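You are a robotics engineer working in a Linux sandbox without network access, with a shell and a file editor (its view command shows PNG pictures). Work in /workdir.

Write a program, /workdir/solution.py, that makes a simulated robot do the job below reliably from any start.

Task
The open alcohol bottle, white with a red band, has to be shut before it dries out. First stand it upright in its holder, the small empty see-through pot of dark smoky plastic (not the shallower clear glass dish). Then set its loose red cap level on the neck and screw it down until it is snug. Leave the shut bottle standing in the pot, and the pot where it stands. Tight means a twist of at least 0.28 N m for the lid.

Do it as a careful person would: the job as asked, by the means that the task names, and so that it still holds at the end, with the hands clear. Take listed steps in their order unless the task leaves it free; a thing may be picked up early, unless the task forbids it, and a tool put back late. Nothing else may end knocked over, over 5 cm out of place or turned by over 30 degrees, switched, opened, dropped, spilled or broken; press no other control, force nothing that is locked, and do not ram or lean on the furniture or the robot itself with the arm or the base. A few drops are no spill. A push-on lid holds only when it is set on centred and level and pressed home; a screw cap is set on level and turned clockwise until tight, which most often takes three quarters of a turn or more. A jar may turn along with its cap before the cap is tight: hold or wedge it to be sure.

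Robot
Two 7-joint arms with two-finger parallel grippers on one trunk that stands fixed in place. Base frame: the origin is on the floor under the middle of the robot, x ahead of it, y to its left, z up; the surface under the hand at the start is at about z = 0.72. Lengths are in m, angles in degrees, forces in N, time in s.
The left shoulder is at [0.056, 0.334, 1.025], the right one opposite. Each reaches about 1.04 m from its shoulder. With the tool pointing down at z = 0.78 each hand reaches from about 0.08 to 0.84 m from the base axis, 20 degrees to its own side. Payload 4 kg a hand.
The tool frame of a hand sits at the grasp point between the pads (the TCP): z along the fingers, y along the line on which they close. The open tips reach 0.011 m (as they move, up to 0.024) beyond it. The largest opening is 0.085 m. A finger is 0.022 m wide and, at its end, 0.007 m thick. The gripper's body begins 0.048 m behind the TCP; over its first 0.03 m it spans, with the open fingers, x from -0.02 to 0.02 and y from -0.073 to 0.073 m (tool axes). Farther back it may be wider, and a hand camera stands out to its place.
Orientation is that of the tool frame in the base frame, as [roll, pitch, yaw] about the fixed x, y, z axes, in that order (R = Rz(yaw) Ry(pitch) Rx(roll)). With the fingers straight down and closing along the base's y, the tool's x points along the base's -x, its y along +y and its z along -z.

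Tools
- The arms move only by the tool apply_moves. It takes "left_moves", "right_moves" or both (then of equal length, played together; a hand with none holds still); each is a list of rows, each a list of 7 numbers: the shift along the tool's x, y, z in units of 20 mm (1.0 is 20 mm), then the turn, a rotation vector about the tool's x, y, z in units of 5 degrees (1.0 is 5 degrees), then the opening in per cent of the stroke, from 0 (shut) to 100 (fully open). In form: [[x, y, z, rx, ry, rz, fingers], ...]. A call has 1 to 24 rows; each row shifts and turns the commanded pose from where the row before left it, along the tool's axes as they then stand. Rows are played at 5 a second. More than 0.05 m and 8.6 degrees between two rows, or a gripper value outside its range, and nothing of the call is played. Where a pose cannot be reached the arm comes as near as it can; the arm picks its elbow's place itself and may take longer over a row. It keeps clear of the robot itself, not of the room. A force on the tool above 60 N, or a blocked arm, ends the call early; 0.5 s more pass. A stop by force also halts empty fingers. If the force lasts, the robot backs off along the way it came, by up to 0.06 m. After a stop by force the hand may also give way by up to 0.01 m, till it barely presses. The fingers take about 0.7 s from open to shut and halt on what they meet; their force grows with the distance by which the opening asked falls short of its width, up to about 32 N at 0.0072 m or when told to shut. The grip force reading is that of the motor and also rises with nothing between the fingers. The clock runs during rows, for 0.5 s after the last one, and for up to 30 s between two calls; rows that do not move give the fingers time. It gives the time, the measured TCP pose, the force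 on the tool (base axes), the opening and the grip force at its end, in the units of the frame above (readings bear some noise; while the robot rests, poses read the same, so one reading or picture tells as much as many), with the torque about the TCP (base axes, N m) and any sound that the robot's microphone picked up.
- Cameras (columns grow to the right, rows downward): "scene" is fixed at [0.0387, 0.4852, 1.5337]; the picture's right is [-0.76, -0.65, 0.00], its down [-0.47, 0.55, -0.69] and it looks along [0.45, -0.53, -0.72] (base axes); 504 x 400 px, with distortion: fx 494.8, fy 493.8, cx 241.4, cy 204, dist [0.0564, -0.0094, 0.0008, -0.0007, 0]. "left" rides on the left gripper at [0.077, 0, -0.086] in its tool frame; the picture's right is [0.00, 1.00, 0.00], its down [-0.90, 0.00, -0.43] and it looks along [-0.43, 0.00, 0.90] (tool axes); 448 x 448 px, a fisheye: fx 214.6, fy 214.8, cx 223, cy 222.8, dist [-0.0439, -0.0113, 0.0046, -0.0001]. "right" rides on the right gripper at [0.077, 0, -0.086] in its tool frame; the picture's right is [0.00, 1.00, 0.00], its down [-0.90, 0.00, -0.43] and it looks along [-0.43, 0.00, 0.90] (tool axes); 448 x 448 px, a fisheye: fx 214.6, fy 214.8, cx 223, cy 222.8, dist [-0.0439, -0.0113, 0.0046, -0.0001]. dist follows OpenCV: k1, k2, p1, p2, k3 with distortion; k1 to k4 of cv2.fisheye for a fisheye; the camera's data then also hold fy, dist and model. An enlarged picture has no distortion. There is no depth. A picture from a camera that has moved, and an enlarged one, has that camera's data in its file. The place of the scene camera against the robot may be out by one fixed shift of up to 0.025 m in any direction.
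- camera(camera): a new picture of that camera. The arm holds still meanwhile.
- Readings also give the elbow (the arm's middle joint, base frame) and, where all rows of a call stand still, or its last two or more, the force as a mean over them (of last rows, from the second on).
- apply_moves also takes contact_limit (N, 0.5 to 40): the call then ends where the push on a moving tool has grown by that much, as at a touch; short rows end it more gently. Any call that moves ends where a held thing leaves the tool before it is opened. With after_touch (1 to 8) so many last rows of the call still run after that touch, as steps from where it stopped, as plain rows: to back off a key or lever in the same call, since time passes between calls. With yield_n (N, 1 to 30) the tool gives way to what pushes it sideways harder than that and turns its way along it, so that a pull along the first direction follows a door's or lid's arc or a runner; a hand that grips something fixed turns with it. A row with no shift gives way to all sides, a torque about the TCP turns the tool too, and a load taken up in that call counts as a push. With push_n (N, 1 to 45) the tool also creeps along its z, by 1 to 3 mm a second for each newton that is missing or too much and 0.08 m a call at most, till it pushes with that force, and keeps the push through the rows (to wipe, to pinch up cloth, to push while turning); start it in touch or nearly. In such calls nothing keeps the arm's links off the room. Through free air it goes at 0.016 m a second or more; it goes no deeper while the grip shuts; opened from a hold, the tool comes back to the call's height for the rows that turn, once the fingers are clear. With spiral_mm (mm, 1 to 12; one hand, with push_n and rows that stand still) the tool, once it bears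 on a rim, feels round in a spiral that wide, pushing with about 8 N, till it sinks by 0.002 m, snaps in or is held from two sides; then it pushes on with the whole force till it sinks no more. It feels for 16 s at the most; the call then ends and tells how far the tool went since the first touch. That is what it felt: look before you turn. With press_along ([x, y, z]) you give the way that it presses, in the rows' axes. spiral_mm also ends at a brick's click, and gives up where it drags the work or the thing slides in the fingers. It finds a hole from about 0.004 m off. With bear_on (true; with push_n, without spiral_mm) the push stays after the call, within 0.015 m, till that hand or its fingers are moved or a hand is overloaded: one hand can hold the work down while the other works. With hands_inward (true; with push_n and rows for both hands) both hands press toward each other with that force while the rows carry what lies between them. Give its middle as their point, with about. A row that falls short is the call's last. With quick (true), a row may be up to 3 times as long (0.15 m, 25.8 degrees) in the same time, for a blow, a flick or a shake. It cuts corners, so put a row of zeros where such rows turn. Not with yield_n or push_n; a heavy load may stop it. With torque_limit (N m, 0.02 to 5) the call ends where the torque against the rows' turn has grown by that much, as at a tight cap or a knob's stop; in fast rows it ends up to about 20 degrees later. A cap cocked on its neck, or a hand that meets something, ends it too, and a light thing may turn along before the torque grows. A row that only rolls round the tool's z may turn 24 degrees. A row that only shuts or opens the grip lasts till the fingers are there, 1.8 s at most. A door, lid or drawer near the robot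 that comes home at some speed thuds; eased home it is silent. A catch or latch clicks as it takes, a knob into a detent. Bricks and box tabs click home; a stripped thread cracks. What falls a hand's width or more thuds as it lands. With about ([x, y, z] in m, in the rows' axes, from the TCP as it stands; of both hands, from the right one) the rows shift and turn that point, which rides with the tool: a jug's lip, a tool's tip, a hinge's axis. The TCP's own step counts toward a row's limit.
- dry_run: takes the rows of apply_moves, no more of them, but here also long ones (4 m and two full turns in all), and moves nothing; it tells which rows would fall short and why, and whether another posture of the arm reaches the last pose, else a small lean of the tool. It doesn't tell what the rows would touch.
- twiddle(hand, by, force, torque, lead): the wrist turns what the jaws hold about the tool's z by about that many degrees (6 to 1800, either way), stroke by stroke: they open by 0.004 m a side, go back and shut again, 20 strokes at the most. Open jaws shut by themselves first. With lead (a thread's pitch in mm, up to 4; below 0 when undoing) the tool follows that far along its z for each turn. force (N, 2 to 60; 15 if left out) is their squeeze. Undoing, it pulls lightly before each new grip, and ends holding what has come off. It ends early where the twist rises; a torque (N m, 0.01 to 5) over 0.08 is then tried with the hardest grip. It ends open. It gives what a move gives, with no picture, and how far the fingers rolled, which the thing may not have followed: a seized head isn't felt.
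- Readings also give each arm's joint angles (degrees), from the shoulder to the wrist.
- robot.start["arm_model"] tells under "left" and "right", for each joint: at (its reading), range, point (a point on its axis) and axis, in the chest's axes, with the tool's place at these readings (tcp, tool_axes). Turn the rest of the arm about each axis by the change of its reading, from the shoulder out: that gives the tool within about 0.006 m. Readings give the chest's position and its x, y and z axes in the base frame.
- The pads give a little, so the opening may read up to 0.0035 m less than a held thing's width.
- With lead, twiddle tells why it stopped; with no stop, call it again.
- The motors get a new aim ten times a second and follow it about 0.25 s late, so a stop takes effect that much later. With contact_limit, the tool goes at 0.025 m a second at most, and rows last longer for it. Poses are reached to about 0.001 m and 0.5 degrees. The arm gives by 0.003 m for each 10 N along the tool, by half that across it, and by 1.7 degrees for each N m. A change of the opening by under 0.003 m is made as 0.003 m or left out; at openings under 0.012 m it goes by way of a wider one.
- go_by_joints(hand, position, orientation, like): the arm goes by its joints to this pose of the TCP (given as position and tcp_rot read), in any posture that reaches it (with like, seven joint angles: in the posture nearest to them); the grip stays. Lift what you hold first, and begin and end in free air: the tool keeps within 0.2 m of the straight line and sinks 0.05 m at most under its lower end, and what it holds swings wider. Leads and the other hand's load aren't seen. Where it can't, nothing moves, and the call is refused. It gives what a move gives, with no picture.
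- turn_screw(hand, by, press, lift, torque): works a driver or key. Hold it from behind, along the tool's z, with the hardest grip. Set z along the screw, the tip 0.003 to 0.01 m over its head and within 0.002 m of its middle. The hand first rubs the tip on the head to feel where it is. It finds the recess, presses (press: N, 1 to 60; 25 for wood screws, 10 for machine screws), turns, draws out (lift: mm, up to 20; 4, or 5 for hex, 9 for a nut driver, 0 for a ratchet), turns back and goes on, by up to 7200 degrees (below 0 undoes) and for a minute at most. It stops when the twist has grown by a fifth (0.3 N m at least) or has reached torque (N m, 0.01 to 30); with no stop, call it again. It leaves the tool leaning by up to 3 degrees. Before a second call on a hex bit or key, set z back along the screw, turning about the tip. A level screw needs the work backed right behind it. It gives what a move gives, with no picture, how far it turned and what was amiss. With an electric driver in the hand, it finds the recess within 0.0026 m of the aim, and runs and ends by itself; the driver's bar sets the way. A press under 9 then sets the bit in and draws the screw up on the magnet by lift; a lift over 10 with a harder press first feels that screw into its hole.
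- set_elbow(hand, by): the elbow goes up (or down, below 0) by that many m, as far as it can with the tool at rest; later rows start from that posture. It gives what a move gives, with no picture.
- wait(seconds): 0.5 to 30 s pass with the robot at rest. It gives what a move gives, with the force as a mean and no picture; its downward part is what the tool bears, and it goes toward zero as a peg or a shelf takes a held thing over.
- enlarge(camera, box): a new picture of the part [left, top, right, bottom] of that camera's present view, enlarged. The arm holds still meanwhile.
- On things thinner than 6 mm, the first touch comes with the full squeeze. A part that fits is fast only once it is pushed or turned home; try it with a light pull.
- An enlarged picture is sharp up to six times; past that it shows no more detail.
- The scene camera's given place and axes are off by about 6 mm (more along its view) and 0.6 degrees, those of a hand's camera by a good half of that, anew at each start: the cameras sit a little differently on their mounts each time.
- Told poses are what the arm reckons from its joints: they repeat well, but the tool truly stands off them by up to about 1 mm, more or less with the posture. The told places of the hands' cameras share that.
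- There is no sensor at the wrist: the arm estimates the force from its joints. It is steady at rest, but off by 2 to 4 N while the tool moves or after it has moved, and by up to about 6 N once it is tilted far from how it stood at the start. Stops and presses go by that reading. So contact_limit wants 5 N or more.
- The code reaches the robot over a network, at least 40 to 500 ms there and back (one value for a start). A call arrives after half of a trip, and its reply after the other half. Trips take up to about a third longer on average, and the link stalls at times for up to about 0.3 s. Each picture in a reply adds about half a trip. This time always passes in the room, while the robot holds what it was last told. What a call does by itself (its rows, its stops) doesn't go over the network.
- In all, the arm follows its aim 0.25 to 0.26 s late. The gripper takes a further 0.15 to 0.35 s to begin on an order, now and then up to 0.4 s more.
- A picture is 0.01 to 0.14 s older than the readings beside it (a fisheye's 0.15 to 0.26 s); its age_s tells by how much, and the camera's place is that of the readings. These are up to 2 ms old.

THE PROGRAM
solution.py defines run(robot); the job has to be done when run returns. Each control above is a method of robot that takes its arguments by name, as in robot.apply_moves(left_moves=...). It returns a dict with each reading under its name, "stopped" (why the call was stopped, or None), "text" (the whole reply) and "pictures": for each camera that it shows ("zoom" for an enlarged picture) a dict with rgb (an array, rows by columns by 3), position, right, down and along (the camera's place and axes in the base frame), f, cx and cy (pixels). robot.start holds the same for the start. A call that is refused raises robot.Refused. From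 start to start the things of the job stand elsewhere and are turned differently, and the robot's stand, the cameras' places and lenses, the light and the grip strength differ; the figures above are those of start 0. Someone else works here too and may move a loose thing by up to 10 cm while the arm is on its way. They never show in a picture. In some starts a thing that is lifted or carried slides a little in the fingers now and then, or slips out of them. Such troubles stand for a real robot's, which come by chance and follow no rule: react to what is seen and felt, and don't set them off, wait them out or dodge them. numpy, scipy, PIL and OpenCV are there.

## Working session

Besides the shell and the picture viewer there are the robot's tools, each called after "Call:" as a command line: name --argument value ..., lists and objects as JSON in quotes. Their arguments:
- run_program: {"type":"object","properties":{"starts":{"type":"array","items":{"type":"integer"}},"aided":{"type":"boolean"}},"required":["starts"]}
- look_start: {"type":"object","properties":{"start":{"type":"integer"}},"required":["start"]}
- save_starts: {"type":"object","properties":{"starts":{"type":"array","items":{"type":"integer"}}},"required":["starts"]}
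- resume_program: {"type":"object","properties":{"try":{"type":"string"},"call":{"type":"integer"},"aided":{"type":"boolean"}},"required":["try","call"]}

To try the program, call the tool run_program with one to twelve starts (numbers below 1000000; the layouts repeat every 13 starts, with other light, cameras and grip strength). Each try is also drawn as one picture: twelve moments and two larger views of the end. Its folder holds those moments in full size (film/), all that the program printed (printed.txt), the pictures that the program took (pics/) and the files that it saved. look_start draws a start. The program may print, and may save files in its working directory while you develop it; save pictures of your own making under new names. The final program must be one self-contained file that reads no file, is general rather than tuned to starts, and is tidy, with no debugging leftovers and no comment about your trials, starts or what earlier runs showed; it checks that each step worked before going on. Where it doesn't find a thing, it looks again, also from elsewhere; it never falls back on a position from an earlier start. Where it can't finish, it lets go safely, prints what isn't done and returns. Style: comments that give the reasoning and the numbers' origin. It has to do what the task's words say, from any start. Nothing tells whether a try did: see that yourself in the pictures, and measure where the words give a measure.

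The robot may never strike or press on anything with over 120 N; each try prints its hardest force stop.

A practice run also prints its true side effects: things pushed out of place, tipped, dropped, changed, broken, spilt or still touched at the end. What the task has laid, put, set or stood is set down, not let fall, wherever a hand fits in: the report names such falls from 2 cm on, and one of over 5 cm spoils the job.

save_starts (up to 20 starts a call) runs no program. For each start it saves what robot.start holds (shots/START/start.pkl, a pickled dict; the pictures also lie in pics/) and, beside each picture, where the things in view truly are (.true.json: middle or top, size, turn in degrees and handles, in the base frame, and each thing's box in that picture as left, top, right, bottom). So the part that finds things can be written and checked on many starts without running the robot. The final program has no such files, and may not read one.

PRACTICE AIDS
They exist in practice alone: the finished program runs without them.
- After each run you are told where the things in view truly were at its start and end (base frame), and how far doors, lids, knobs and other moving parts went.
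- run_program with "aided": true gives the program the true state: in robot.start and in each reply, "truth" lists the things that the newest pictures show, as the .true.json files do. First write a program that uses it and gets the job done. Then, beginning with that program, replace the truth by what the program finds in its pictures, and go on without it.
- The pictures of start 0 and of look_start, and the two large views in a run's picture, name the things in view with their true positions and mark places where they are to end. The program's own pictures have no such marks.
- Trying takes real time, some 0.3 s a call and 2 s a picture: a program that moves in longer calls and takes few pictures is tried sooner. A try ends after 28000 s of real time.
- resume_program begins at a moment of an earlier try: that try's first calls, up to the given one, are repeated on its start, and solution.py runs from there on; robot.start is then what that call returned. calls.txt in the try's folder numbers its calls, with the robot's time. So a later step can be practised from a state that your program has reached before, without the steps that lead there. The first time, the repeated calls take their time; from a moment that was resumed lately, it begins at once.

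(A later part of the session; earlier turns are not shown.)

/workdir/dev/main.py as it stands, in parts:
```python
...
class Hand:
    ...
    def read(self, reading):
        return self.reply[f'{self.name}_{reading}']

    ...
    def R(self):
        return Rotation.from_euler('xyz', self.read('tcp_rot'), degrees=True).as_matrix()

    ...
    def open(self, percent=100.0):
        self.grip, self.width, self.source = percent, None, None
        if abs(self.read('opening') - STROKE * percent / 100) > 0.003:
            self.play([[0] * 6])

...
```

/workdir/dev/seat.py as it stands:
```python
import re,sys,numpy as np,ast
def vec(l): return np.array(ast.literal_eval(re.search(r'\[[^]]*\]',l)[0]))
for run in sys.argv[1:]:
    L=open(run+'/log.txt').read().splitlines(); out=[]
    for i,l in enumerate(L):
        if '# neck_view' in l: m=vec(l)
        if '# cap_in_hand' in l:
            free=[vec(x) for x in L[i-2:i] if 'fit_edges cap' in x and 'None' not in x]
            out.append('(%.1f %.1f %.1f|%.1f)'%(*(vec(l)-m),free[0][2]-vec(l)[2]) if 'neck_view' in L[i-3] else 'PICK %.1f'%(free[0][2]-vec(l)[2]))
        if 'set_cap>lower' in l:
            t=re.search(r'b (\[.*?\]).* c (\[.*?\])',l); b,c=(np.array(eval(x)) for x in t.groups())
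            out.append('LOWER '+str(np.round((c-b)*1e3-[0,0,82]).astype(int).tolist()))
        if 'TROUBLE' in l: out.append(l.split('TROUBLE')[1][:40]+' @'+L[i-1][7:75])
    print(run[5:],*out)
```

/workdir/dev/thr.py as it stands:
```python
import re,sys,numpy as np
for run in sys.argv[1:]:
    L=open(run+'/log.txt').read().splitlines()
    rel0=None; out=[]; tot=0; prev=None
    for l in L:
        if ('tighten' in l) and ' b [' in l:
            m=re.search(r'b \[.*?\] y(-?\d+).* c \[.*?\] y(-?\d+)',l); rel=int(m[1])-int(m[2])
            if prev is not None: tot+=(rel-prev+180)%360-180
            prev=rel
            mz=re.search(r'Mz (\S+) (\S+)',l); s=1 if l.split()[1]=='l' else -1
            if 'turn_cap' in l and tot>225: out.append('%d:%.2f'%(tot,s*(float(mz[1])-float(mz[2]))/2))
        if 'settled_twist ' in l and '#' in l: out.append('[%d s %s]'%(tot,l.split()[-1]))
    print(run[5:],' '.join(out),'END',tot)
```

Call:
run_program --starts '[20,22,25,11,26,29]' --aided true

```text
start 20: the program ran to its end; ended at 254 s after 186 calls; force stops 0; side effects: none; picture: runs/022_start20/film.png
truly, at the start (base frame, m): alcohol bottle middle [0.527, 0.043, 0.794], turned 154.0 degrees; dark jar top [0.532, 0.334, 0.724], turned -37.0 degrees; smoky plastic pot middle [0.532, 0.334, 0.745], turned -37.0 degrees; lid middle [0.635, -0.021, 0.863], turned -90.0 degrees; yellow power board middle [0.686, 0.322, 0.753], turned 96.0 degrees; board scrubbing brush middle [0.602, 0.255, 0.728], turned 90.0 degrees; scorched short fuse middle [0.658, 0.258, 0.728], turned 96.0 degrees; lid middle [0.47, -0.07, 0.728], turned 90.0 degrees; distilled water bottle middle [0.635, -0.021, 0.794], turned -90.0 degrees; blue tape roll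 middle [0.764, 0.386, 0.735], turned 90.0 degrees; glass dish middle [0.632, 0.085, 0.737], turned 90.0 degrees; flux paste box middle [0.794, 0.251, 0.735], turned 138.0 degrees; pink knob middle [0.57, 0.65, 0.728], turned 90.0 degrees; dusting brush middle [0.859, 0.335, 0.793], turned -107.0 degrees; red parts tray middle [0.65, -0.151, 0.729], turned 90.0 degrees; disc thermostat middle [0.625, -0.261, 0.729], turned 90.0 degrees
truly, at the end (base frame, m): alcohol bottle middle [0.532, 0.334, 0.798], turned 170.0 degrees; lid middle [0.532, 0.334, 0.867], turned 179.0 degrees; smoky plastic pot middle [0.532, 0.334, 0.745], turned -37.0 degrees; board scrubbing brush middle [0.602, 0.255, 0.728], turned 90.0 degrees; scorched short fuse middle [0.658, 0.258, 0.728], turned 96.0 degrees; yellow power board middle [0.686, 0.322, 0.753], turned 96.0 degrees; lid middle [0.635, -0.021, 0.863], turned -90.0 degrees; glass dish middle [0.632, 0.085, 0.737], turned 90.0 degrees; blue tape roll middle [0.764, 0.386, 0.735], turned 90.0 degrees; flux paste box middle [0.794, 0.251, 0.735], turned 138.0 degrees; distilled water bottle middle [0.635, -0.021, 0.794], turned -90.0 degrees; wire clip jaw middle [0.772, 0.135, 0.726], turned to -0.0 degrees (shut 0.0, open 26.0); green wire clip middle [0.772, 0.135, 0.723], turned 60.0 degrees; dusting brush middle [0.859, 0.335, 0.793], turned -107.0 degrees; black board housing middle [0.902, 0.345, 0.771], turned 48.0 degrees
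truly, parts that move: wire clip jaw turns from 0 (shut) to 26 (open) degrees: -0 at the start, -0 to -0 on the way, -0 at the end; sixth board button slides from 0 (shut) to 1 (open) mm: -0 at the start, -0 to -0 on the way, -0 at the end
The cap is tight, at a twist of about 0.92 N m.
Done: the shut bottle stands in its pot.

start 22: the program ran to its end; ended at 253 s after 176 calls; force stops 0; side effects: none; picture: runs/022_start22/film.png
truly, at the start (base frame, m): alcohol bottle middle [0.495, -0.045, 0.794], turned 155.0 degrees; dark jar top [0.426, 0.246, 0.724], turned -68.0 degrees; lid middle [0.585, -0.065, 0.863], turned -90.0 degrees; distilled water bottle middle [0.585, -0.065, 0.794], turned -90.0 degrees; disc thermostat middle [0.575, -0.305, 0.729], turned 90.0 degrees; red parts tray middle [0.6, -0.195, 0.729], turned 90.0 degrees; lid middle [0.42, -0.12, 0.728], turned 90.0 degrees; smoky plastic pot middle [0.426, 0.246, 0.745], turned -68.0 degrees; blue spare relay middle [0.628, -0.305, 0.732], turned 90.0 degrees; grey AA cell middle [0.567, -0.368, 0.731], turned 90.0 degrees; blue AA cell middle [0.595, -0.368, 0.731], turned 90.0 degrees; grey parts tray middle [0.6, -0.37, 0.729], turned 90.0 degrees; nine volt battery middle [0.632, -0.368, 0.733], turned 90.0 degrees; board scrubbing brush middle [0.552, 0.205, 0.728], turned 90.0 degrees; cement resistor middle [0.592, -0.432, 0.728], turned 90.0 degrees; scorched short fuse middle [0.608, 0.208, 0.728], turned 97.0 degrees
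truly, at the end (base frame, m): alcohol bottle middle [0.424, 0.248, 0.798], turned -134.0 degrees; lid middle [0.424, 0.248, 0.867], turned 177.0 degrees; smoky plastic pot middle [0.426, 0.246, 0.745], turned -68.0 degrees; board scrubbing brush middle [0.552, 0.205, 0.728], turned 90.0 degrees; scorched short fuse middle [0.608, 0.208, 0.728], turned 97.0 degrees; lid middle [0.585, -0.065, 0.863], turned -90.0 degrees; glass dish middle [0.582, 0.035, 0.737], turned 90.0 degrees; yellow power board middle [0.636, 0.272, 0.753], turned 97.0 degrees; distilled water bottle middle [0.585, -0.065, 0.794], turned -90.0 degrees; rectifier diode middle [0.564, -0.432, 0.726], turned 90.0 degrees; flux paste box middle [0.744, 0.201, 0.735], turned 138.0 degrees; wire clip jaw middle [0.722, 0.085, 0.726], turned to -0.0 degrees (shut 0.0, open 26.0); cement resistor middle [0.592, -0.432, 0.728], turned 90.0 degrees; green wire clip middle [0.722, 0.085, 0.723], turned 60.0 degrees; blue tape roll middle [0.713, 0.336, 0.735], turned 90.0 degrees; grey AA cell middle [0.567, -0.368, 0.731], turned 90.0 degrees
truly, parts that move: wire clip jaw turns from 0 (shut) to 26 (open) degrees: -0 at the start, -0 to -0 on the way, -0 at the end
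The cap is tight, at a twist of about 0.52 N m.
Done: the shut bottle stands in its pot.

start 25: the program ran to its end; ended at 235 s after 217 calls; force stops 0; side effects: none; picture: runs/022_start25/film.png
truly, at the start (base frame, m): alcohol bottle middle [0.51, 0.044, 0.794], turned -55.0 degrees; dark jar top [0.45, 0.277, 0.724], turned 127.0 degrees; lid middle [0.635, -0.106, 0.863], turned -90.0 degrees; distilled water bottle middle [0.635, -0.106, 0.794], turned -90.0 degrees; lid middle [0.47, -0.17, 0.728], turned 90.0 degrees; red parts tray middle [0.65, -0.236, 0.729], turned 90.0 degrees; glass dish middle [0.632, -0.015, 0.737], turned 90.0 degrees; disc thermostat middle [0.625, -0.346, 0.729], turned 90.0 degrees; smoky plastic pot middle [0.45, 0.277, 0.745], turned 127.0 degrees; new short pink fuse middle [0.65, -0.346, 0.727], turned 90.0 degrees; blue spare relay middle [0.678, -0.346, 0.732], turned 90.0 degrees; grey AA cell middle [0.617, -0.409, 0.731], turned 90.0 degrees; blue AA cell middle [0.645, -0.409, 0.731], turned 90.0 degrees; grey parts tray middle [0.65, -0.411, 0.729], turned 90.0 degrees; nine volt battery middle [0.682, -0.409, 0.733], turned 90.0 degrees; transistor packet middle [0.841, -0.096, 0.752], turned 110.0 degrees
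truly, at the end (base frame, m): alcohol bottle middle [0.449, 0.278, 0.798], turned -164.0 degrees; lid middle [0.449, 0.278, 0.867], turned -177.0 degrees; smoky plastic pot middle [0.45, 0.277, 0.745], turned 127.0 degrees; board scrubbing brush middle [0.602, 0.155, 0.728], turned 90.0 degrees; scorched short fuse middle [0.658, 0.158, 0.728], turned 97.0 degrees; yellow power board middle [0.686, 0.222, 0.753], turned 97.0 degrees; lid middle [0.635, -0.106, 0.863], turned -90.0 degrees; glass dish middle [0.632, -0.015, 0.737], turned 90.0 degrees; blue tape roll middle [0.763, 0.286, 0.735], turned 90.0 degrees; rectifier diode middle [0.614, -0.473, 0.726], turned 90.0 degrees; distilled water bottle middle [0.635, -0.106, 0.794], turned -90.0 degrees; cement resistor middle [0.642, -0.473, 0.728], turned 90.0 degrees; flux paste box middle [0.794, 0.151, 0.735], turned 138.0 degrees; grey AA cell middle [0.617, -0.409, 0.731], turned 90.0 degrees; pink knob middle [0.57, 0.55, 0.728], turned 90.0 degrees
truly, parts that move: wire clip jaw turns from 0 (shut) to 26 (open) degrees: -0 at the start, -0 to -0 on the way, -0 at the end; temperature dial turns from -120 (shut) to 120 (open) degrees: -120 at the start, -120 to -120 on the way, -120 at the end
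The cap is tight, at a twist of about 0.47 N m.
Done: the shut bottle stands in its pot.

start 11: the program ran to its end; ended at 235 s after 177 calls; force stops 0; side effects: none; picture: runs/022_start11/film.png
truly, at the start (base frame, m): alcohol bottle middle [0.587, 0.005, 0.794], turned -170.0 degrees; dark jar top [0.408, 0.079, 0.724], turned 167.0 degrees; lid middle [0.635, -0.094, 0.863], turned -90.0 degrees; distilled water bottle middle [0.635, -0.094, 0.794], turned -90.0 degrees; smoky plastic pot middle [0.408, 0.079, 0.745], turned 167.0 degrees; lid middle [0.47, -0.07, 0.728], turned 90.0 degrees; red parts tray middle [0.65, -0.224, 0.729], turned 90.0 degrees; disc thermostat middle [0.625, -0.334, 0.729], turned 90.0 degrees; grey AA cell middle [0.617, -0.397, 0.731], turned 90.0 degrees; blue spare relay middle [0.678, -0.334, 0.732], turned 90.0 degrees; blue AA cell middle [0.645, -0.397, 0.731], turned 90.0 degrees; grey parts tray middle [0.65, -0.399, 0.729], turned 90.0 degrees; nine volt battery middle [0.682, -0.397, 0.733], turned 90.0 degrees; board scrubbing brush middle [0.602, 0.255, 0.728], turned 90.0 degrees; glass dish middle [0.632, 0.085, 0.737], turned 90.0 degrees; cement resistor middle [0.642, -0.461, 0.728], turned 90.0 degrees
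truly, at the end (base frame, m): alcohol bottle middle [0.408, 0.08, 0.798], turned 140.0 degrees; lid middle [0.408, 0.08, 0.867], turned 175.0 degrees; smoky plastic pot middle [0.408, 0.079, 0.745], turned 167.0 degrees; lid middle [0.635, -0.094, 0.863], turned -90.0 degrees; distilled water bottle middle [0.635, -0.094, 0.794], turned -90.0 degrees; glass dish middle [0.632, 0.085, 0.737], turned 90.0 degrees; board scrubbing brush middle [0.602, 0.255, 0.728], turned 90.0 degrees; rectifier diode middle [0.614, -0.461, 0.726], turned 90.0 degrees; cement resistor middle [0.642, -0.461, 0.728], turned 90.0 degrees; grey AA cell middle [0.617, -0.397, 0.731], turned 90.0 degrees
truly, parts that move: wire clip jaw turns from 0 (shut) to 26 (open) degrees: -0 at the start, -0 to -0 on the way, -0 at the end; range dial turns from 0 (shut) to 150 (open) degrees: -0 at the start, -0 to -0 on the way, -0 at the end
The cap is tight, at a twist of about 0.73 N m.
Done: the shut bottle stands in its pot.

start 26: the program ran to its end; ended at 298 s after 190 calls; force stops 0; side effects: none; picture: runs/022_start26/film.png
truly, at the start (base frame, m): alcohol bottle middle [0.335, 0.121, 0.794], turned 101.0 degrees; dark jar top [0.463, 0.009, 0.724], turned -66.0 degrees; lid middle [0.484, -0.165, 0.863], turned -90.0 degrees; distilled water bottle middle [0.484, -0.165, 0.794], turned -90.0 degrees; lid middle [0.42, -0.17, 0.728], turned 90.0 degrees; red parts tray middle [0.499, -0.295, 0.729], turned 90.0 degrees; glass dish middle [0.582, -0.015, 0.737], turned 90.0 degrees; smoky plastic pot middle [0.463, 0.009, 0.745], turned -66.0 degrees; yellow power board middle [0.636, 0.222, 0.753], turned 97.0 degrees; blue spare relay middle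 [0.527, -0.405, 0.732], turned 90.0 degrees; new short pink fuse middle [0.499, -0.405, 0.727], turned 90.0 degrees; disc thermostat middle [0.474, -0.405, 0.729], turned 90.0 degrees; board scrubbing brush middle [0.552, 0.155, 0.728], turned 90.0 degrees; scorched short fuse middle [0.608, 0.158, 0.728], turned 97.0 degrees; transistor packet middle [0.791, -0.096, 0.752], turned 110.0 degrees; transistor packet middle [0.773, -0.096, 0.734], turned -90.0 degrees
truly, at the end (base frame, m): alcohol bottle middle [0.464, 0.009, 0.798], turned 85.0 degrees; lid middle [0.464, 0.009, 0.867], turned 180.0 degrees; lid middle [0.484, -0.165, 0.863], turned -90.0 degrees; distilled water bottle middle [0.484, -0.165, 0.794], turned -90.0 degrees; smoky plastic pot middle [0.463, 0.009, 0.745], turned -66.0 degrees; glass dish middle [0.582, -0.015, 0.737], turned 90.0 degrees; board scrubbing brush middle [0.552, 0.155, 0.728], turned 90.0 degrees; cement resistor middle [0.491, -0.532, 0.728], turned 90.0 degrees; grey AA cell middle [0.466, -0.468, 0.731], turned 90.0 degrees; brown ceramic fuse middle [0.518, -0.54, 0.727], turned 90.0 degrees; blue AA cell middle [0.494, -0.468, 0.731], turned 90.0 degrees; white ceramic fuse middle [0.538, -0.54, 0.727], turned 90.0 degrees; grey parts tray middle [0.499, -0.47, 0.729], turned 90.0 degrees; scorched short fuse middle [0.608, 0.158, 0.728], turned 97.0 degrees; red parts tray middle [0.499, -0.295, 0.729], turned 90.0 degrees; nine volt battery middle [0.531, -0.468, 0.733], turned 90.0 degrees
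truly, parts that move: temperature dial turns from -120 (shut) to 120 (open) degrees: -120 at the start, -120 to -120 on the way, -120 at the end; wire clip jaw turns from 0 (shut) to 26 (open) degrees: -0 at the start, -0 to -0 on the way, -0 at the end
The cap is tight, at a twist of about 0.76 N m.
Done: the shut bottle stands in its pot.

start 29: the program ran to its end; ended at 270 s after 178 calls; force stops 0; side effects: none; picture: runs/022_start29/film.png
truly, at the start (base frame, m): alcohol bottle middle [0.398, -0.043, 0.794], turned 168.0 degrees; dark jar top [0.439, 0.247, 0.724], turned -30.0 degrees; lid middle [0.524, -0.115, 0.863], turned -90.0 degrees; distilled water bottle middle [0.524, -0.115, 0.794], turned -90.0 degrees; board scrubbing brush middle [0.552, 0.205, 0.728], turned 90.0 degrees; smoky plastic pot middle [0.439, 0.247, 0.745], turned -30.0 degrees; red parts tray middle [0.539, -0.245, 0.729], turned 90.0 degrees; lid middle [0.42, -0.12, 0.728], turned 90.0 degrees; yellow power board middle [0.636, 0.272, 0.753], turned 96.0 degrees; glass dish middle [0.582, 0.035, 0.737], turned 90.0 degrees; disc thermostat middle [0.514, -0.355, 0.729], turned 90.0 degrees; blue spare relay middle [0.566, -0.355, 0.732], turned 90.0 degrees; new short pink fuse middle [0.539, -0.355, 0.727], turned 90.0 degrees; flux paste box middle [0.744, 0.201, 0.735], turned 138.0 degrees; wire clip jaw middle [0.722, 0.085, 0.726], turned to -0.0 degrees (shut 0.0, open 26.0); green wire clip middle [0.722, 0.085, 0.723], turned 60.0 degrees
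truly, at the end (base frame, m): alcohol bottle middle [0.439, 0.245, 0.798], turned -159.0 degrees; lid middle [0.439, 0.245, 0.867], turned 164.0 degrees; smoky plastic pot middle [0.439, 0.247, 0.745], turned -30.0 degrees; board scrubbing brush middle [0.552, 0.205, 0.728], turned 90.0 degrees; scorched short fuse middle [0.608, 0.208, 0.728], turned 96.0 degrees; glass dish middle [0.582, 0.035, 0.737], turned 90.0 degrees; yellow power board middle [0.636, 0.272, 0.753], turned 96.0 degrees; lid middle [0.524, -0.115, 0.863], turned -90.0 degrees; cement resistor middle [0.531, -0.482, 0.728], turned 90.0 degrees; distilled water bottle middle [0.524, -0.115, 0.794], turned -90.0 degrees; grey AA cell middle [0.506, -0.418, 0.731], turned 90.0 degrees; brown ceramic fuse middle [0.558, -0.49, 0.727], turned 90.0 degrees; blue AA cell middle [0.534, -0.418, 0.731], turned 90.0 degrees; white ceramic fuse middle [0.578, -0.49, 0.727], turned 90.0 degrees; grey parts tray middle [0.539, -0.42, 0.729], turned 90.0 degrees; flux paste box middle [0.744, 0.201, 0.735], turned 138.0 degrees
truly, parts that move: wire clip jaw turns from 0 (shut) to 26 (open) degrees: -0 at the start, -0 to -0 on the way, -0 at the end
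The cap is tight, at a twist of about 0.58 N m.
Done: the shut bottle stands in its pot.
```

```bash
cd /workdir; python3 dev/thr.py runs/022_start*; python3 dev/seat.py runs/022_start*
```

```text
022_start11 [0 s -0.1100] 232:-0.15 240:-0.08 247:0.01 254:0.09 258:-0.01 262:0.23 266:0.30 270:0.34 270:0.16 270:0.43 270:0.45 [270 s 0.4683] [270 s -0.2600] END 270
022_start20 [0 s -0.0550] 232:-0.07 240:-0.08 247:-0.07 255:0.20 262:0.32 266:0.47 271:0.49 270:0.47 271:0.60 [271 s 0.5933] [270 s -0.0400] [270 s -0.0450] 271:0.80 271:0.80 [271 s 0.7967] [270 s -0.1200] END 270
022_start22 [0 s 0.0300] 231:0.04 239:0.05 247:0.14 255:0.38 259:0.47 262:0.54 263:0.48 264:0.63 267:0.61 [267 s 0.5900] [266 s 0.0650] END 266
022_start25 [-1 s -0.2000] 231:-0.16 240:-0.11 247:0.08 255:0.22 258:0.24 260:0.30 263:0.35 266:0.55 269:0.39 [269 s 0.3833] [269 s -0.0917] END 269
022_start26 [1 s -0.1083] 232:-0.13 240:-0.04 248:-0.00 255:0.12 259:0.24 263:0.36 267:0.42 271:0.41 271:0.55 [271 s 0.5300] [271 s -0.2250] END 271
022_start29 [-1 s 0.2367] 232:0.28 240:0.29 247:0.48 255:0.61 259:0.71 263:0.73 263:0.57 263:0.55 266:0.78 [266 s 0.7717] [265 s 0.1867] END 265
022_start11 PICK -1.6 (0.7 0.3 25.8|-1.6) (0.8 -0.3 5.2|-1.5) (-0.5 0.4 4.9|-1.6) LOWER [0, 0, -10]
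022_start20 PICK -1.2 (1.9 -0.2 25.6|-1.1) (0.5 0.3 5.5|-1.4) (-0.5 0.1 5.0|-1.1) LOWER [0, 0, -10]
022_start22 PICK -0.4 (1.1 -1.9 27.4|-0.4) (-0.1 -0.1 4.8|-0.1) LOWER [0, -1, -10]
022_start25 PICK -0.3 (-1.6 -2.2 23.9|-0.6) (0.3 -0.3 4.9|-0.4) LOWER [0, -1, 0] LOWER [1, -1, 0] (0.3 0.3 4.9|-0.8) LOWER [1, -1, 0] LOWER [0, -1, 0] (0.6 0.4 5.1|-0.9) (-0.7 -0.1 5.2|-1.2) (-0.1 -1.2 5.0|-0.6) LOWER [0, -2, 0] LOWER [0, -2, 0] (-0.1 -1.3 4.6|-0.6) (-0.1 0.6 5.7|-0.9) LOWER [0, 0, -10]
022_start26 PICK 1.3 (4.6 -1.6 25.4|0.5) (0.3 0.2 4.9|0.6) LOWER [0, 0, -10]
022_start29 PICK -1.6 (1.0 -0.8 26.9|-1.8) (-0.2 0.0 5.0|-1.9) LOWER [0, 0, -10]
```

```bash
cd /workdir && grep -A7 "# turn_cap" runs/022_start20/log.txt | grep "#" | cut -c1-120; grep -h -A2 "# neck_view" runs/02[12]_*/log.txt | grep -B1 -A0 "fit_edges cap" | grep -v "^--" | awk '/neck_view/{m=$0;next}{print}' | grep -v "lean 0.0" | cut -c1-100 | head -20; cat > dev/q8.py <<'E'
# estimate minus truth of the cap over the mouth, in tool-aligned horizontal axes
import re,sys,numpy as np,ast,pickle
def vec(l): return np.array(ast.literal_eval(re.search(r'\[[^]]*\]',l)[0]))
for run in sys.argv[1:]:
    L=open(run+'/log.txt').read().splitlines(); E=[]
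    for i,l in enumerate(L):
        if '# neck_view' in l: m=vec(l)
        if '# cap_in_hand' in l and 'neck_view' in L[i-3]:
            d=pickle.load(open(run+'/'+re.search(r'p\d\d\d',l)[0]+'.pkl','rb')); T=d['truth']; R=d['tool'][1]
            t=(np.array(T['cap']['centre'])-T['bottle']['centre'])*1e3-[0,0,82]
            if t[2]>10: continue
            h=np.cross(R[:,1],[0,0,1]); e=vec(l)-m-t
            E.append([e@h,e@R[:,1],e[2]]); tilt=np.degrees(np.arccos(-R[2,2]))
    if E: print(run[5:],'tilt %d'%round(tilt),len(E),np.round(np.mean(E,0),2))
E
python3 dev/q8.py runs/02[12]_*
```

```text
 181.0    # turn_cap  p050 True
 184.3    # settled_twist  p050 0.5933
 188.9    # settled_twist  p050 -0.0400
 189.9    # fit_edges bottle p052 [533.9, 334.4, 724.0] lean 0.0
 189.9    # neck_view  p052 [534.0, 334.5, 872.0]
 189.9    # fit_edges cap p053 [533.5, 333.5, 859.1] lean 4.1
 209.1    # turn_cap  p055 True
 212.4    # settled_twist  p055 0.7967
 217.1    # settled_twist  p055 -0.1200
 218.2    # fit_edges bottle p057 [533.9, 334.8, 724.0] lean 0.1
 218.2    # neck_view  p057 [534.0, 334.8, 872.0]
 218.2    # fit_edges cap p058 [533.5, 333.9, 859.2] lean 3.9
 223.4    # fit_edges cap p059 [463.9, 9.6, 859.3] lean 0.6
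 260.1    # fit_edges cap p065 [413.4, 434.5, 859.6] lean 1.2
 209.0    # fit_edges cap p075 [409.4, 80.0, 859.8] lean 0.5
 259.4    # fit_edges cap p069 [472.9, 383.2, 859.1] lean 1.8
 227.2    # fit_edges cap p065 [318.8, 130.6, 859.5] lean 0.6
 196.7    # fit_edges cap p063 [407.6, 80.5, 859.0] lean 3.3
 189.9    # fit_edges cap p053 [533.5, 333.5, 859.1] lean 4.1
 218.2    # fit_edges cap p058 [533.5, 333.9, 859.2] lean 3.9
 221.0    # fit_edges cap p062 [423.3, 248.2, 859.5] lean 0.2
 209.2    # fit_edges cap p084 [447.7, 277.4, 859.5] lean 0.1
 257.6    # fit_edges cap p069 [462.6, 9.1, 859.3] lean 1.6
 241.6    # fit_edges cap p064 [438.7, 244.1, 859.7] lean 0.2
021_start0 tilt 15 1 [ 0.11  0.09 -0.1 ]
021_start10 tilt 15 1 [ 0.05 -0.09 -0.4 ]
021_start11 tilt 0 7 [ 2.31 -0.18 -3.24]
021_start5 tilt 0 1 [-0.23 -0.19  0.4 ]
021_start8 tilt 0 5 [-0.4  -0.56 -0.12]
022_start11 tilt 0 2 [-0.56  0.33  0.05]
022_start20 tilt 0 2 [-0.57 -0.14  0.25]
022_start22 tilt 1 1 [-0.03  0.14 -1.2 ]
022_start25 tilt 15 7 [-1.25 -0.5   0.2 ]
022_start26 tilt 15 1 [-0.68  0.26 -0.1 ]
022_start29 tilt 0 1 [-0.14  0.15  0.  ]
```

```bash
cd /workdir; wc -l dev/part*.py dev/wrap.py; cat dev/build.sh; cat dev/part1.py
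```

```text
  308 dev/part1.py
  251 dev/part2.py
  615 dev/part3.py
   61 dev/wrap.py
 1235 total
cd /workdir; cat dev/part1.py dev/part2.py dev/part3.py > dev/main.py
if [ "$1" = final ]; then cp dev/main.py solution.py; else cat dev/main.py dev/wrap.py > solution.py; fi
python3 -c "import ast;ast.parse(open('solution.py').read())"
"""Stand the open alcohol bottle in its smoky pot, set its red cap on and screw it tight.

One hand, the worker, takes things from above and turns the cap. The other, the holder, grips the
bottle from the side meanwhile, so that it neither tips nor turns along. All is found with the hand
cameras: a colour template gives a rough place, and a fit of the thing's edges in an enlarged picture
confirms it and gives the exact one. Lengths are in m and angles in degrees. A thing's place is that
of its foot, the middle of its underside.
"""
from collections import namedtuple
from itertools import takewhile

import cv2
import numpy as np
from scipy.spatial.transform import Rotation

UP = np.array([0.0, 0.0, 1.0])
BENCH = 0.72  # height of the bench top, from the task

# Sizes of the things, measured in close-up pictures; heights count from the thing's foot.
BODY_R, BODY_H = 0.026, 0.106  # the bottle's cylinder, below its cone
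BAND = (0.0865, 0.0976)  # lower and upper edge of its coloured band
COLLAR_R, COLLAR_Z, COLLAR_HALF = 0.0149, 0.1313, 0.0009  # the coloured ring under the thread
NECK_R, MOUTH_Z = 0.012, 0.148
CAP_R, CAP_H = 0.015, 0.016
POT_R, POT_BORE_R, POT_H, POT_FLOOR = 0.0318, 0.0288, 0.05, 0.004
SIZES = {'bottle': (BODY_R, MOUTH_Z), 'water bottle': (BODY_R, MOUTH_Z + 0.008),
         'cap': (CAP_R, CAP_H), 'pot': (POT_R, POT_H)}

# The part of the bench that is searched, in cells of 4 mm: from its near edge to the hands' reach.
GRID = np.stack(np.meshgrid(np.arange(0.26, 0.76, 0.004), np.arange(-0.46, 0.62, 0.004), [BENCH],
                            indexing='ij'), -1)[:, :, 0]

Pose = namedtuple('Pose', 'foot axis')


class Trouble(Exception):
    """A step did not work; the message says what was seen or felt."""


def at(p, z):
    return np.array([p[0], p[1], z], float)


def apart(a, b):
    """Horizontal distance."""
    return np.hypot(a[..., 0] - b[..., 0], a[..., 1] - b[..., 1])


def unit(v):
    return v / np.maximum(np.linalg.norm(v, axis=-1, keepdims=True), 1e-12)


def heading(degrees):
    a = np.radians(degrees)
    return np.stack([np.cos(a), np.sin(a), 0 * a], -1)


def bearing_of(v):
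    return np.degrees(np.arctan2(v[1], v[0]))


def lean(axis):
    return np.degrees(np.arccos(np.clip(axis[2], -1, 1)))


def frame_of(axis):
    """The shortest turn that takes the vertical to axis."""
    return Rotation.align_vectors([axis], [UP])[0]


# ---------------------------------------------------------------------------------------- seeing

def project(pic, points):
    """Pixels of base-frame points in a fisheye picture or in an enlarged (undistorted) one."""
    rel = points - pic['position']
    x, y, z = rel @ pic['right'], rel @ pic['down'], rel @ pic['along']
    if pic.get('model') == 'fisheye':
        r = np.maximum(np.hypot(x, y), 1e-9)
        angle = np.arctan2(r, z)
        k = angle * np.polyval([*pic['dist'][::-1], 1], angle ** 2) / r
    else:
        k = 1 / np.maximum(z, 1e-6)
    uv = np.stack([pic['f'] * x * k + pic['cx'], pic.get('fy', pic['f']) * y * k + pic['cy']], -1)
    return np.where((z > 0)[..., None], np.clip(uv, -1e3, 1e4), -1e3)


def sample(pic, image, points, outside=0.0):
    """Values of an image at a two-dimensional array of base-frame points."""
    return cv2.remap(image.astype(np.float32, copy=False), project(pic, points).astype(np.float32), None,
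                     cv2.INTER_LINEAR, borderValue=(outside,) * 3)


def ramp(value, zero, one):
    return np.clip((value - zero) / (one - zero), 0, 1).astype(np.float32)


def colour_maps(pic):
    """How red, blue, white and smoky each pixel is, from 0 to 1.

    Light and colour cast vary, so white and smoky are judged against the bench in the same picture.
    The pot is about as dark as the bench, but its ratio of red to green is 4 to 15 per cent higher.
    The constants added to pixel values keep the grain of dark pixels out of the ratios.
    """
    rgb = pic['rgb'].astype(np.float32)
    bench = sample(pic, rgb, GRID[10:80]).reshape(-1, 3)
    bench = bench[bench.min(1) > 20] + 8
    if not len(bench):
        bench = np.full((1, 3), 90.0)
    r, g, b = np.moveaxis(rgb, 2, 0)
    light = rgb.min(2) / np.median(bench)
    soft = cv2.GaussianBlur(rgb, (0, 0), 1.5) + 8
    warm, cool = (np.log(soft[..., c] / soft[..., 1] / np.median(bench[:, c] / bench[:, 1])) for c in (0, 2))
    return {'red': ramp((r - np.maximum(g, b)) / (r + 20), 0.1, 0.35),
            'blue': ramp((b - r) / (b + 20), 0.25, 0.5),
            'white': ramp(light, 0.7, 1.3) * ramp(np.ptp(rgb, axis=2) / (rgb.max(2) + 20), 0.35, 0.2),
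            'smoky': ramp(warm, 0.01, 0.04) * ramp(warm, 0.25, 0.18) * ramp(np.abs(cool), 0.1, 0.06)
            * ramp(light, 1.6, 1.2)}


def arc(radius, heights, degrees):
    """Points round a thing's axis as (towards the camera, across, up)."""
    return [radius * heading(a) + z * UP for z in heights for a in degrees]


def template(name):
    """Groups of points on and round a thing: (colour, whether it must or must not be there, points)."""
    front, behind = (-50, -25, 0, 25, 50), (90, 135, 180, 225, 270)
    if name.endswith('bottle'):
        # From steeply above the band is a thin line, but then the collar shows in full.
        return [('red' if name == 'bottle' else 'blue', True,
                 arc(BODY_R, (0.09, 0.094), front) + arc(0.0135, (COLLAR_Z,), front)),
                ('white', True, arc(BODY_R, (0.06, 0.074), front)),
                ('white', True, arc(0.02, (0.116,), front))]
    colour = 'red' if name == 'cap' else 'smoky'
    r, h = SIZES[name]
    return [(colour, True, arc(0.75 * r, (h,), behind) + arc(0.75 * r, (0,), front)
             + arc(0.4 * r, (h / 2,), range(0, 360, 45))),
            (colour, False, arc(1.4 * r, (h,), behind) + arc(1.4 * r, (0,), (-90, -45, 0, 45, 90)))]


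def candidates(pic, name, near=None):
    """Up to three places on the bench where the thing may stand, the likeliest first."""
    maps = colour_maps(pic)
    toward = unit((pic['position'] - GRID) * [1, 1, 0])
    across = np.cross(UP, toward)
    score = 1.0
    for colour, wanted, points in template(name):
        share = np.mean([sample(pic, maps[colour], GRID + u * toward + v * across + z * UP)
                         for u, v, z in points], 0)
        score = score * (share if wanted else (1 - share) ** 2)
    rank = cv2.GaussianBlur(score, (0, 0), 1) * (score > 0.08)
    if near is not None:
        rank = rank * (1 + (apart(GRID, near) < 0.02))
    places = []
    while len(places) < 3 and rank.max() > 0:
        places.append(GRID[np.unravel_index(rank.argmax(), rank.shape)])
        rank = rank * (apart(GRID, places[-1]) > 0.04)
    return places


def outline(name, eye, held):
    """Edges of the cap or a bottle as seen from eye, in the thing's own frame.

    Returns points, their normals (square to the line of sight, leading out of the colour) and
    which of them are edges of the white body against the darker bench rather than of the colour.
    The bottle's lower part counts only while it is held, as the pot may hide it otherwise. The
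    sides of a held cap do not count: the pads shade and mirror them.
    """
    radial = heading(np.arange(0, 360, 5.0))

    def ring(radius, z, way, rounding=0.0):
        """The upper (way 1) or lower (-1) contour of a rounded rim or, unrounded, a painted edge."""
        p = (radius - rounding) * radial + z * UP
        ray = unit(p - eye)
        n = unit(np.cross(np.cross(UP, radial), ray))
        n *= np.sign(n[:, 2:]) * way
        shows = (n * radial).sum(1) > 0 if rounding else (radial * ray).sum(1) < -0.25
        return (p + rounding * n)[shows], n[shows]

    def flanks(radius, low, high):
        spread = np.degrees(np.arccos(min(radius / np.hypot(*eye[:2]), 1)))
        n = np.repeat(heading(bearing_of(eye) + np.array([spread, -spread])), 12, 0)
        return radius * n + np.tile(np.linspace(low, high, 12), 2)[:, None] * UP, n

    white = []
    if name == 'cap':
        coloured = [ring(CAP_R, CAP_H - 0.0012, 1, 0.0012), ring(CAP_R, 0.0012, -1, 0.0012),
                    flanks(CAP_R, 0.002, CAP_H - 0.002)]
    else:
        coloured = [ring(BODY_R, BAND[0], -1), ring(BODY_R, BAND[1], 1), ring(NECK_R, COLLAR_Z + COLLAR_HALF, 1),
                    ring(COLLAR_R, COLLAR_Z, -1, COLLAR_HALF), ring(COLLAR_R, COLLAR_Z, 1, COLLAR_HALF)]
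        white = [ring(BODY_R, 0.003, -1, 0.003), flanks(BODY_R, 0.006, 0.08)] if held else [flanks(BODY_R, 0.06, 0.084)]
    points, normals = (np.vstack(parts) for parts in zip(*coloured, *white))
    is_white = np.arange(len(points)) >= sum(len(p) for p, _ in coloured)
    if name == 'cap':
        seen = np.abs(points @ unit(np.cross(UP, eye))) < (0.75 * CAP_R if held else np.inf)
    else:  # follow each line of sight and drop the points that the bottle itself hides
        path = points[:, None] + unit(eye - points)[:, None] * np.arange(0.002, 0.06, 0.002)[:, None]
        solid = np.interp(path[..., 2], (0.003, BODY_H, 0.128, MOUTH_Z), (BODY_R, BODY_R, NECK_R, NECK_R), 0, 0)
        seen = (np.hypot(path[..., 0], path[..., 1]) > solid - 0.0005).all(1)
    return points[seen], normals[seen], is_white[seen]


def steepest_fall(lines):
    """For rows of 49 values: where each falls most steeply (-1 to 1 over its middle 33), and how far."""
    k = np.arange(-8, 9)
    kernel = -k * np.exp(-k * k / 24)
    fall = np.lib.stride_tricks.sliding_window_view(np.nan_to_num(lines), 17, 1) @ kernel / kernel[:8].sum()
    i = fall[:, 1:-1].argmax(1) + 1
    before, peak, after = (fall[np.arange(len(i)), i + j] for j in (-1, 0, 1))
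    between = np.clip((after - before) / np.maximum(2 * (2 * peak - before - after), 1e-6), -0.5, 0.5)
    return (i + between) / 16 - 1, peak * (peak >= np.maximum(before, after))


def fit_edges(pic, name, guess, held=False, aside=0.02, height=0.005, tilt=0.2, reach=0.008, share=0.4):
    """The pose of the cap or a bottle near guess, or None if its edges are not there.

    Each model edge looks along its normal for the real one, in a window that narrows from reach to
    1 mm, and the pose follows by least squares that give stray edges little weight. aside, height
    and tilt are the standard deviations of the guess. The given share of the coloured edges has to
    agree; where fingers are about, they may hide half of them.
    """
    r, g, b = np.moveaxis(pic['rgb'].astype(np.float32), 2, 0)
    colour = b - (r + g) / 2 if name == 'water bottle' else r - (g + b) / 2
    pivot = UP * (CAP_H / 2 if name == 'cap' else COLLAR_Z)
    frame = frame_of(guess.axis)
    centre = guess.foot + frame.apply(pivot)
    prior = np.diag(np.array([aside, aside, height, np.radians(tilt), np.radians(tilt)]) ** -2.0)
    state = np.zeros(5)  # the shift of the pivot, and the turn about the thing's own x and y
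    for window in np.geomspace(reach, 0.001, 7).tolist() + [0.001]:
        R = (frame * Rotation.from_rotvec([*state[3:], 0])).as_matrix()
        p, n, is_white = outline(name, R.T @ (pic['position'] - centre - state[:3]) + pivot, held)
        probes = (p - pivot)[:, None] + n[:, None] * np.linspace(-1.5, 1.5, 49)[:, None] * window
        probes = centre + state[:3] + probes @ R.T
        lines = np.where(is_white[:, None], sample(pic, g, probes, np.nan), sample(pic, colour, probes, np.nan))
        offset, fall = steepest_fall(lines)
        in_view = np.isfinite(lines).all(1)
        found = in_view & (fall > 10)  # grey levels; well above the pictures' grain
        J, step = np.hstack([n @ R.T, np.cross(p - pivot, n)[:, :2]]), np.zeros(5)
        for spread in (1, 0.5, 0.25, 0.15):
            w = found / (1 + ((offset - J @ step / window) / spread) ** 2) ** 2 / (0.5 * window) ** 2
            step = np.linalg.solve(J.T @ (w[:, None] * J) + prior, J.T @ (w * offset * window) - prior @ state)
        state += step
    agrees = found & ~is_white & (np.abs(offset * window - J @ step) < 0.0004)
    if agrees.sum() < share * max((in_view & ~is_white).sum(), 40):
        return None
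    axis = (frame * Rotation.from_rotvec([*state[3:], 0])).apply(UP)
    return Pose(centre + state[:3] - pivot[2] * axis, axis)


def fit_loose_cap(pic, place):
    """The cap near place, which may have fallen over: the point under its middle, and its axis; or None.

    The right outline agrees along 0.95 of its length or more, a wrong one along 0.75 at most.
    """
    for axis in [UP, *heading(np.arange(0, 180, 30.0))]:
        height = CAP_H / 2 if axis[2] else CAP_R
        cap = fit_edges(pic, 'cap', Pose(place + height * UP - CAP_H / 2 * axis, axis),
                        tilt=0.2 if axis[2] else 20, share=0.85)
        if cap and abs(cap.axis[2] - axis[2]) < 0.15:
            # Against its 2 mm wide rim the open end's middle reads 0.7, the closed end's 0.95 or more.
            middle = cap.foot + CAP_H / 2 * cap.axis
            face = cap.axis * np.sign(cap.axis @ (pic['position'] - middle))
            rings = [arc(radius, [CAP_H / 2], range(0, 360, 10)) for radius in (0.011, 0.0137)]
            inside, rim = sample(pic, pic['rgb'][..., 0], middle + rings @ frame_of(face).as_matrix().T) + 10
            return Pose(middle - height * UP, -face if np.median(inside / rim) < 0.83 else face)
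    return None


def fit_pot(pic, foot):
    """The pot's pose near foot, or None if its rim is not there.

    The rim shows as two circles, lighter or darker than what lies behind, so only the direction of
    the edges is counted; the straight grain of the bench then cancels out round a circle. The size
    of the best circles gives the distance. The glass dish is a sixth wider and cannot pass.
    """
    cell = 0.00025
    axis = np.arange(-216, 217) * cell
    plane = np.stack(np.meshgrid(axis, axis, [POT_H], indexing='ij'), -1)[:, :, 0]
    grey = cv2.GaussianBlur(np.log(sample(pic, pic['rgb'].mean(2), foot + plane, np.nan) + 10), (0, 0), 1)
    slope = np.nan_to_num(cv2.Sobel(grey, -1, 0, 1) + 1j * cv2.Sobel(grey, -1, 1, 0)) / 8
    direction = slope ** 2 / (np.abs(slope) ** 2 + 0.006 ** 2)  # slopes under 0.6 per cent a cell are grain
    margin = 76
    spokes = (plane[..., 0] + 1j * plane[..., 1])[margin:-margin, margin:-margin]
    results = []
    for scale in np.linspace(0.96, 1.04, 17):
        rings = sum(np.exp(-0.5 * ((np.abs(spokes) - scale * r) / 0.0003) ** 2) for r in (POT_R, POT_BORE_R))
        kernel = rings / rings.sum() * np.exp(2j * np.angle(spokes))
        score = sum(cv2.matchTemplate(part(direction).astype(np.float32), part(kernel).astype(np.float32),
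                                      cv2.TM_CCORR) for part in (np.real, np.imag))
        i, j = np.unravel_index(score.argmax(), score.shape)
        rim = pic['position'] + (foot + plane[i + 216 - margin, j + 216 - margin] - pic['position']) / scale
        results.append((score[i, j], rim))
    score, rim = max(results, key=lambda result: result[0])
    return Pose(rim - POT_H * UP, UP) if score > 0.4 else None  # a rim scores 0.5 to 0.75, bare bench 0.1


def behind_smoke(pic, foot):
    """Whether the bottle, seen at a slant, stands in the pot, whose wall darkens its lower part.

    Against the part above the rim, that part reads about 0.5 in the pot and 0.9 outside it. The
    lowest 22 mm are left out, because the alcohol darkens them anyway.
    """
    toward = unit((pic['position'] - foot) * [1, 1, 0])
    frame = np.array([toward, np.cross(UP, toward), UP])
    low, high = (np.median(sample(pic, pic['rgb'].mean(2), foot + [arc(BODY_R, z, range(-40, 41, 8))] @ frame))
                 for z in ((0.026, 0.029, 0.032), (0.056, 0.062, 0.068)))
    return low < 0.7 * high
```

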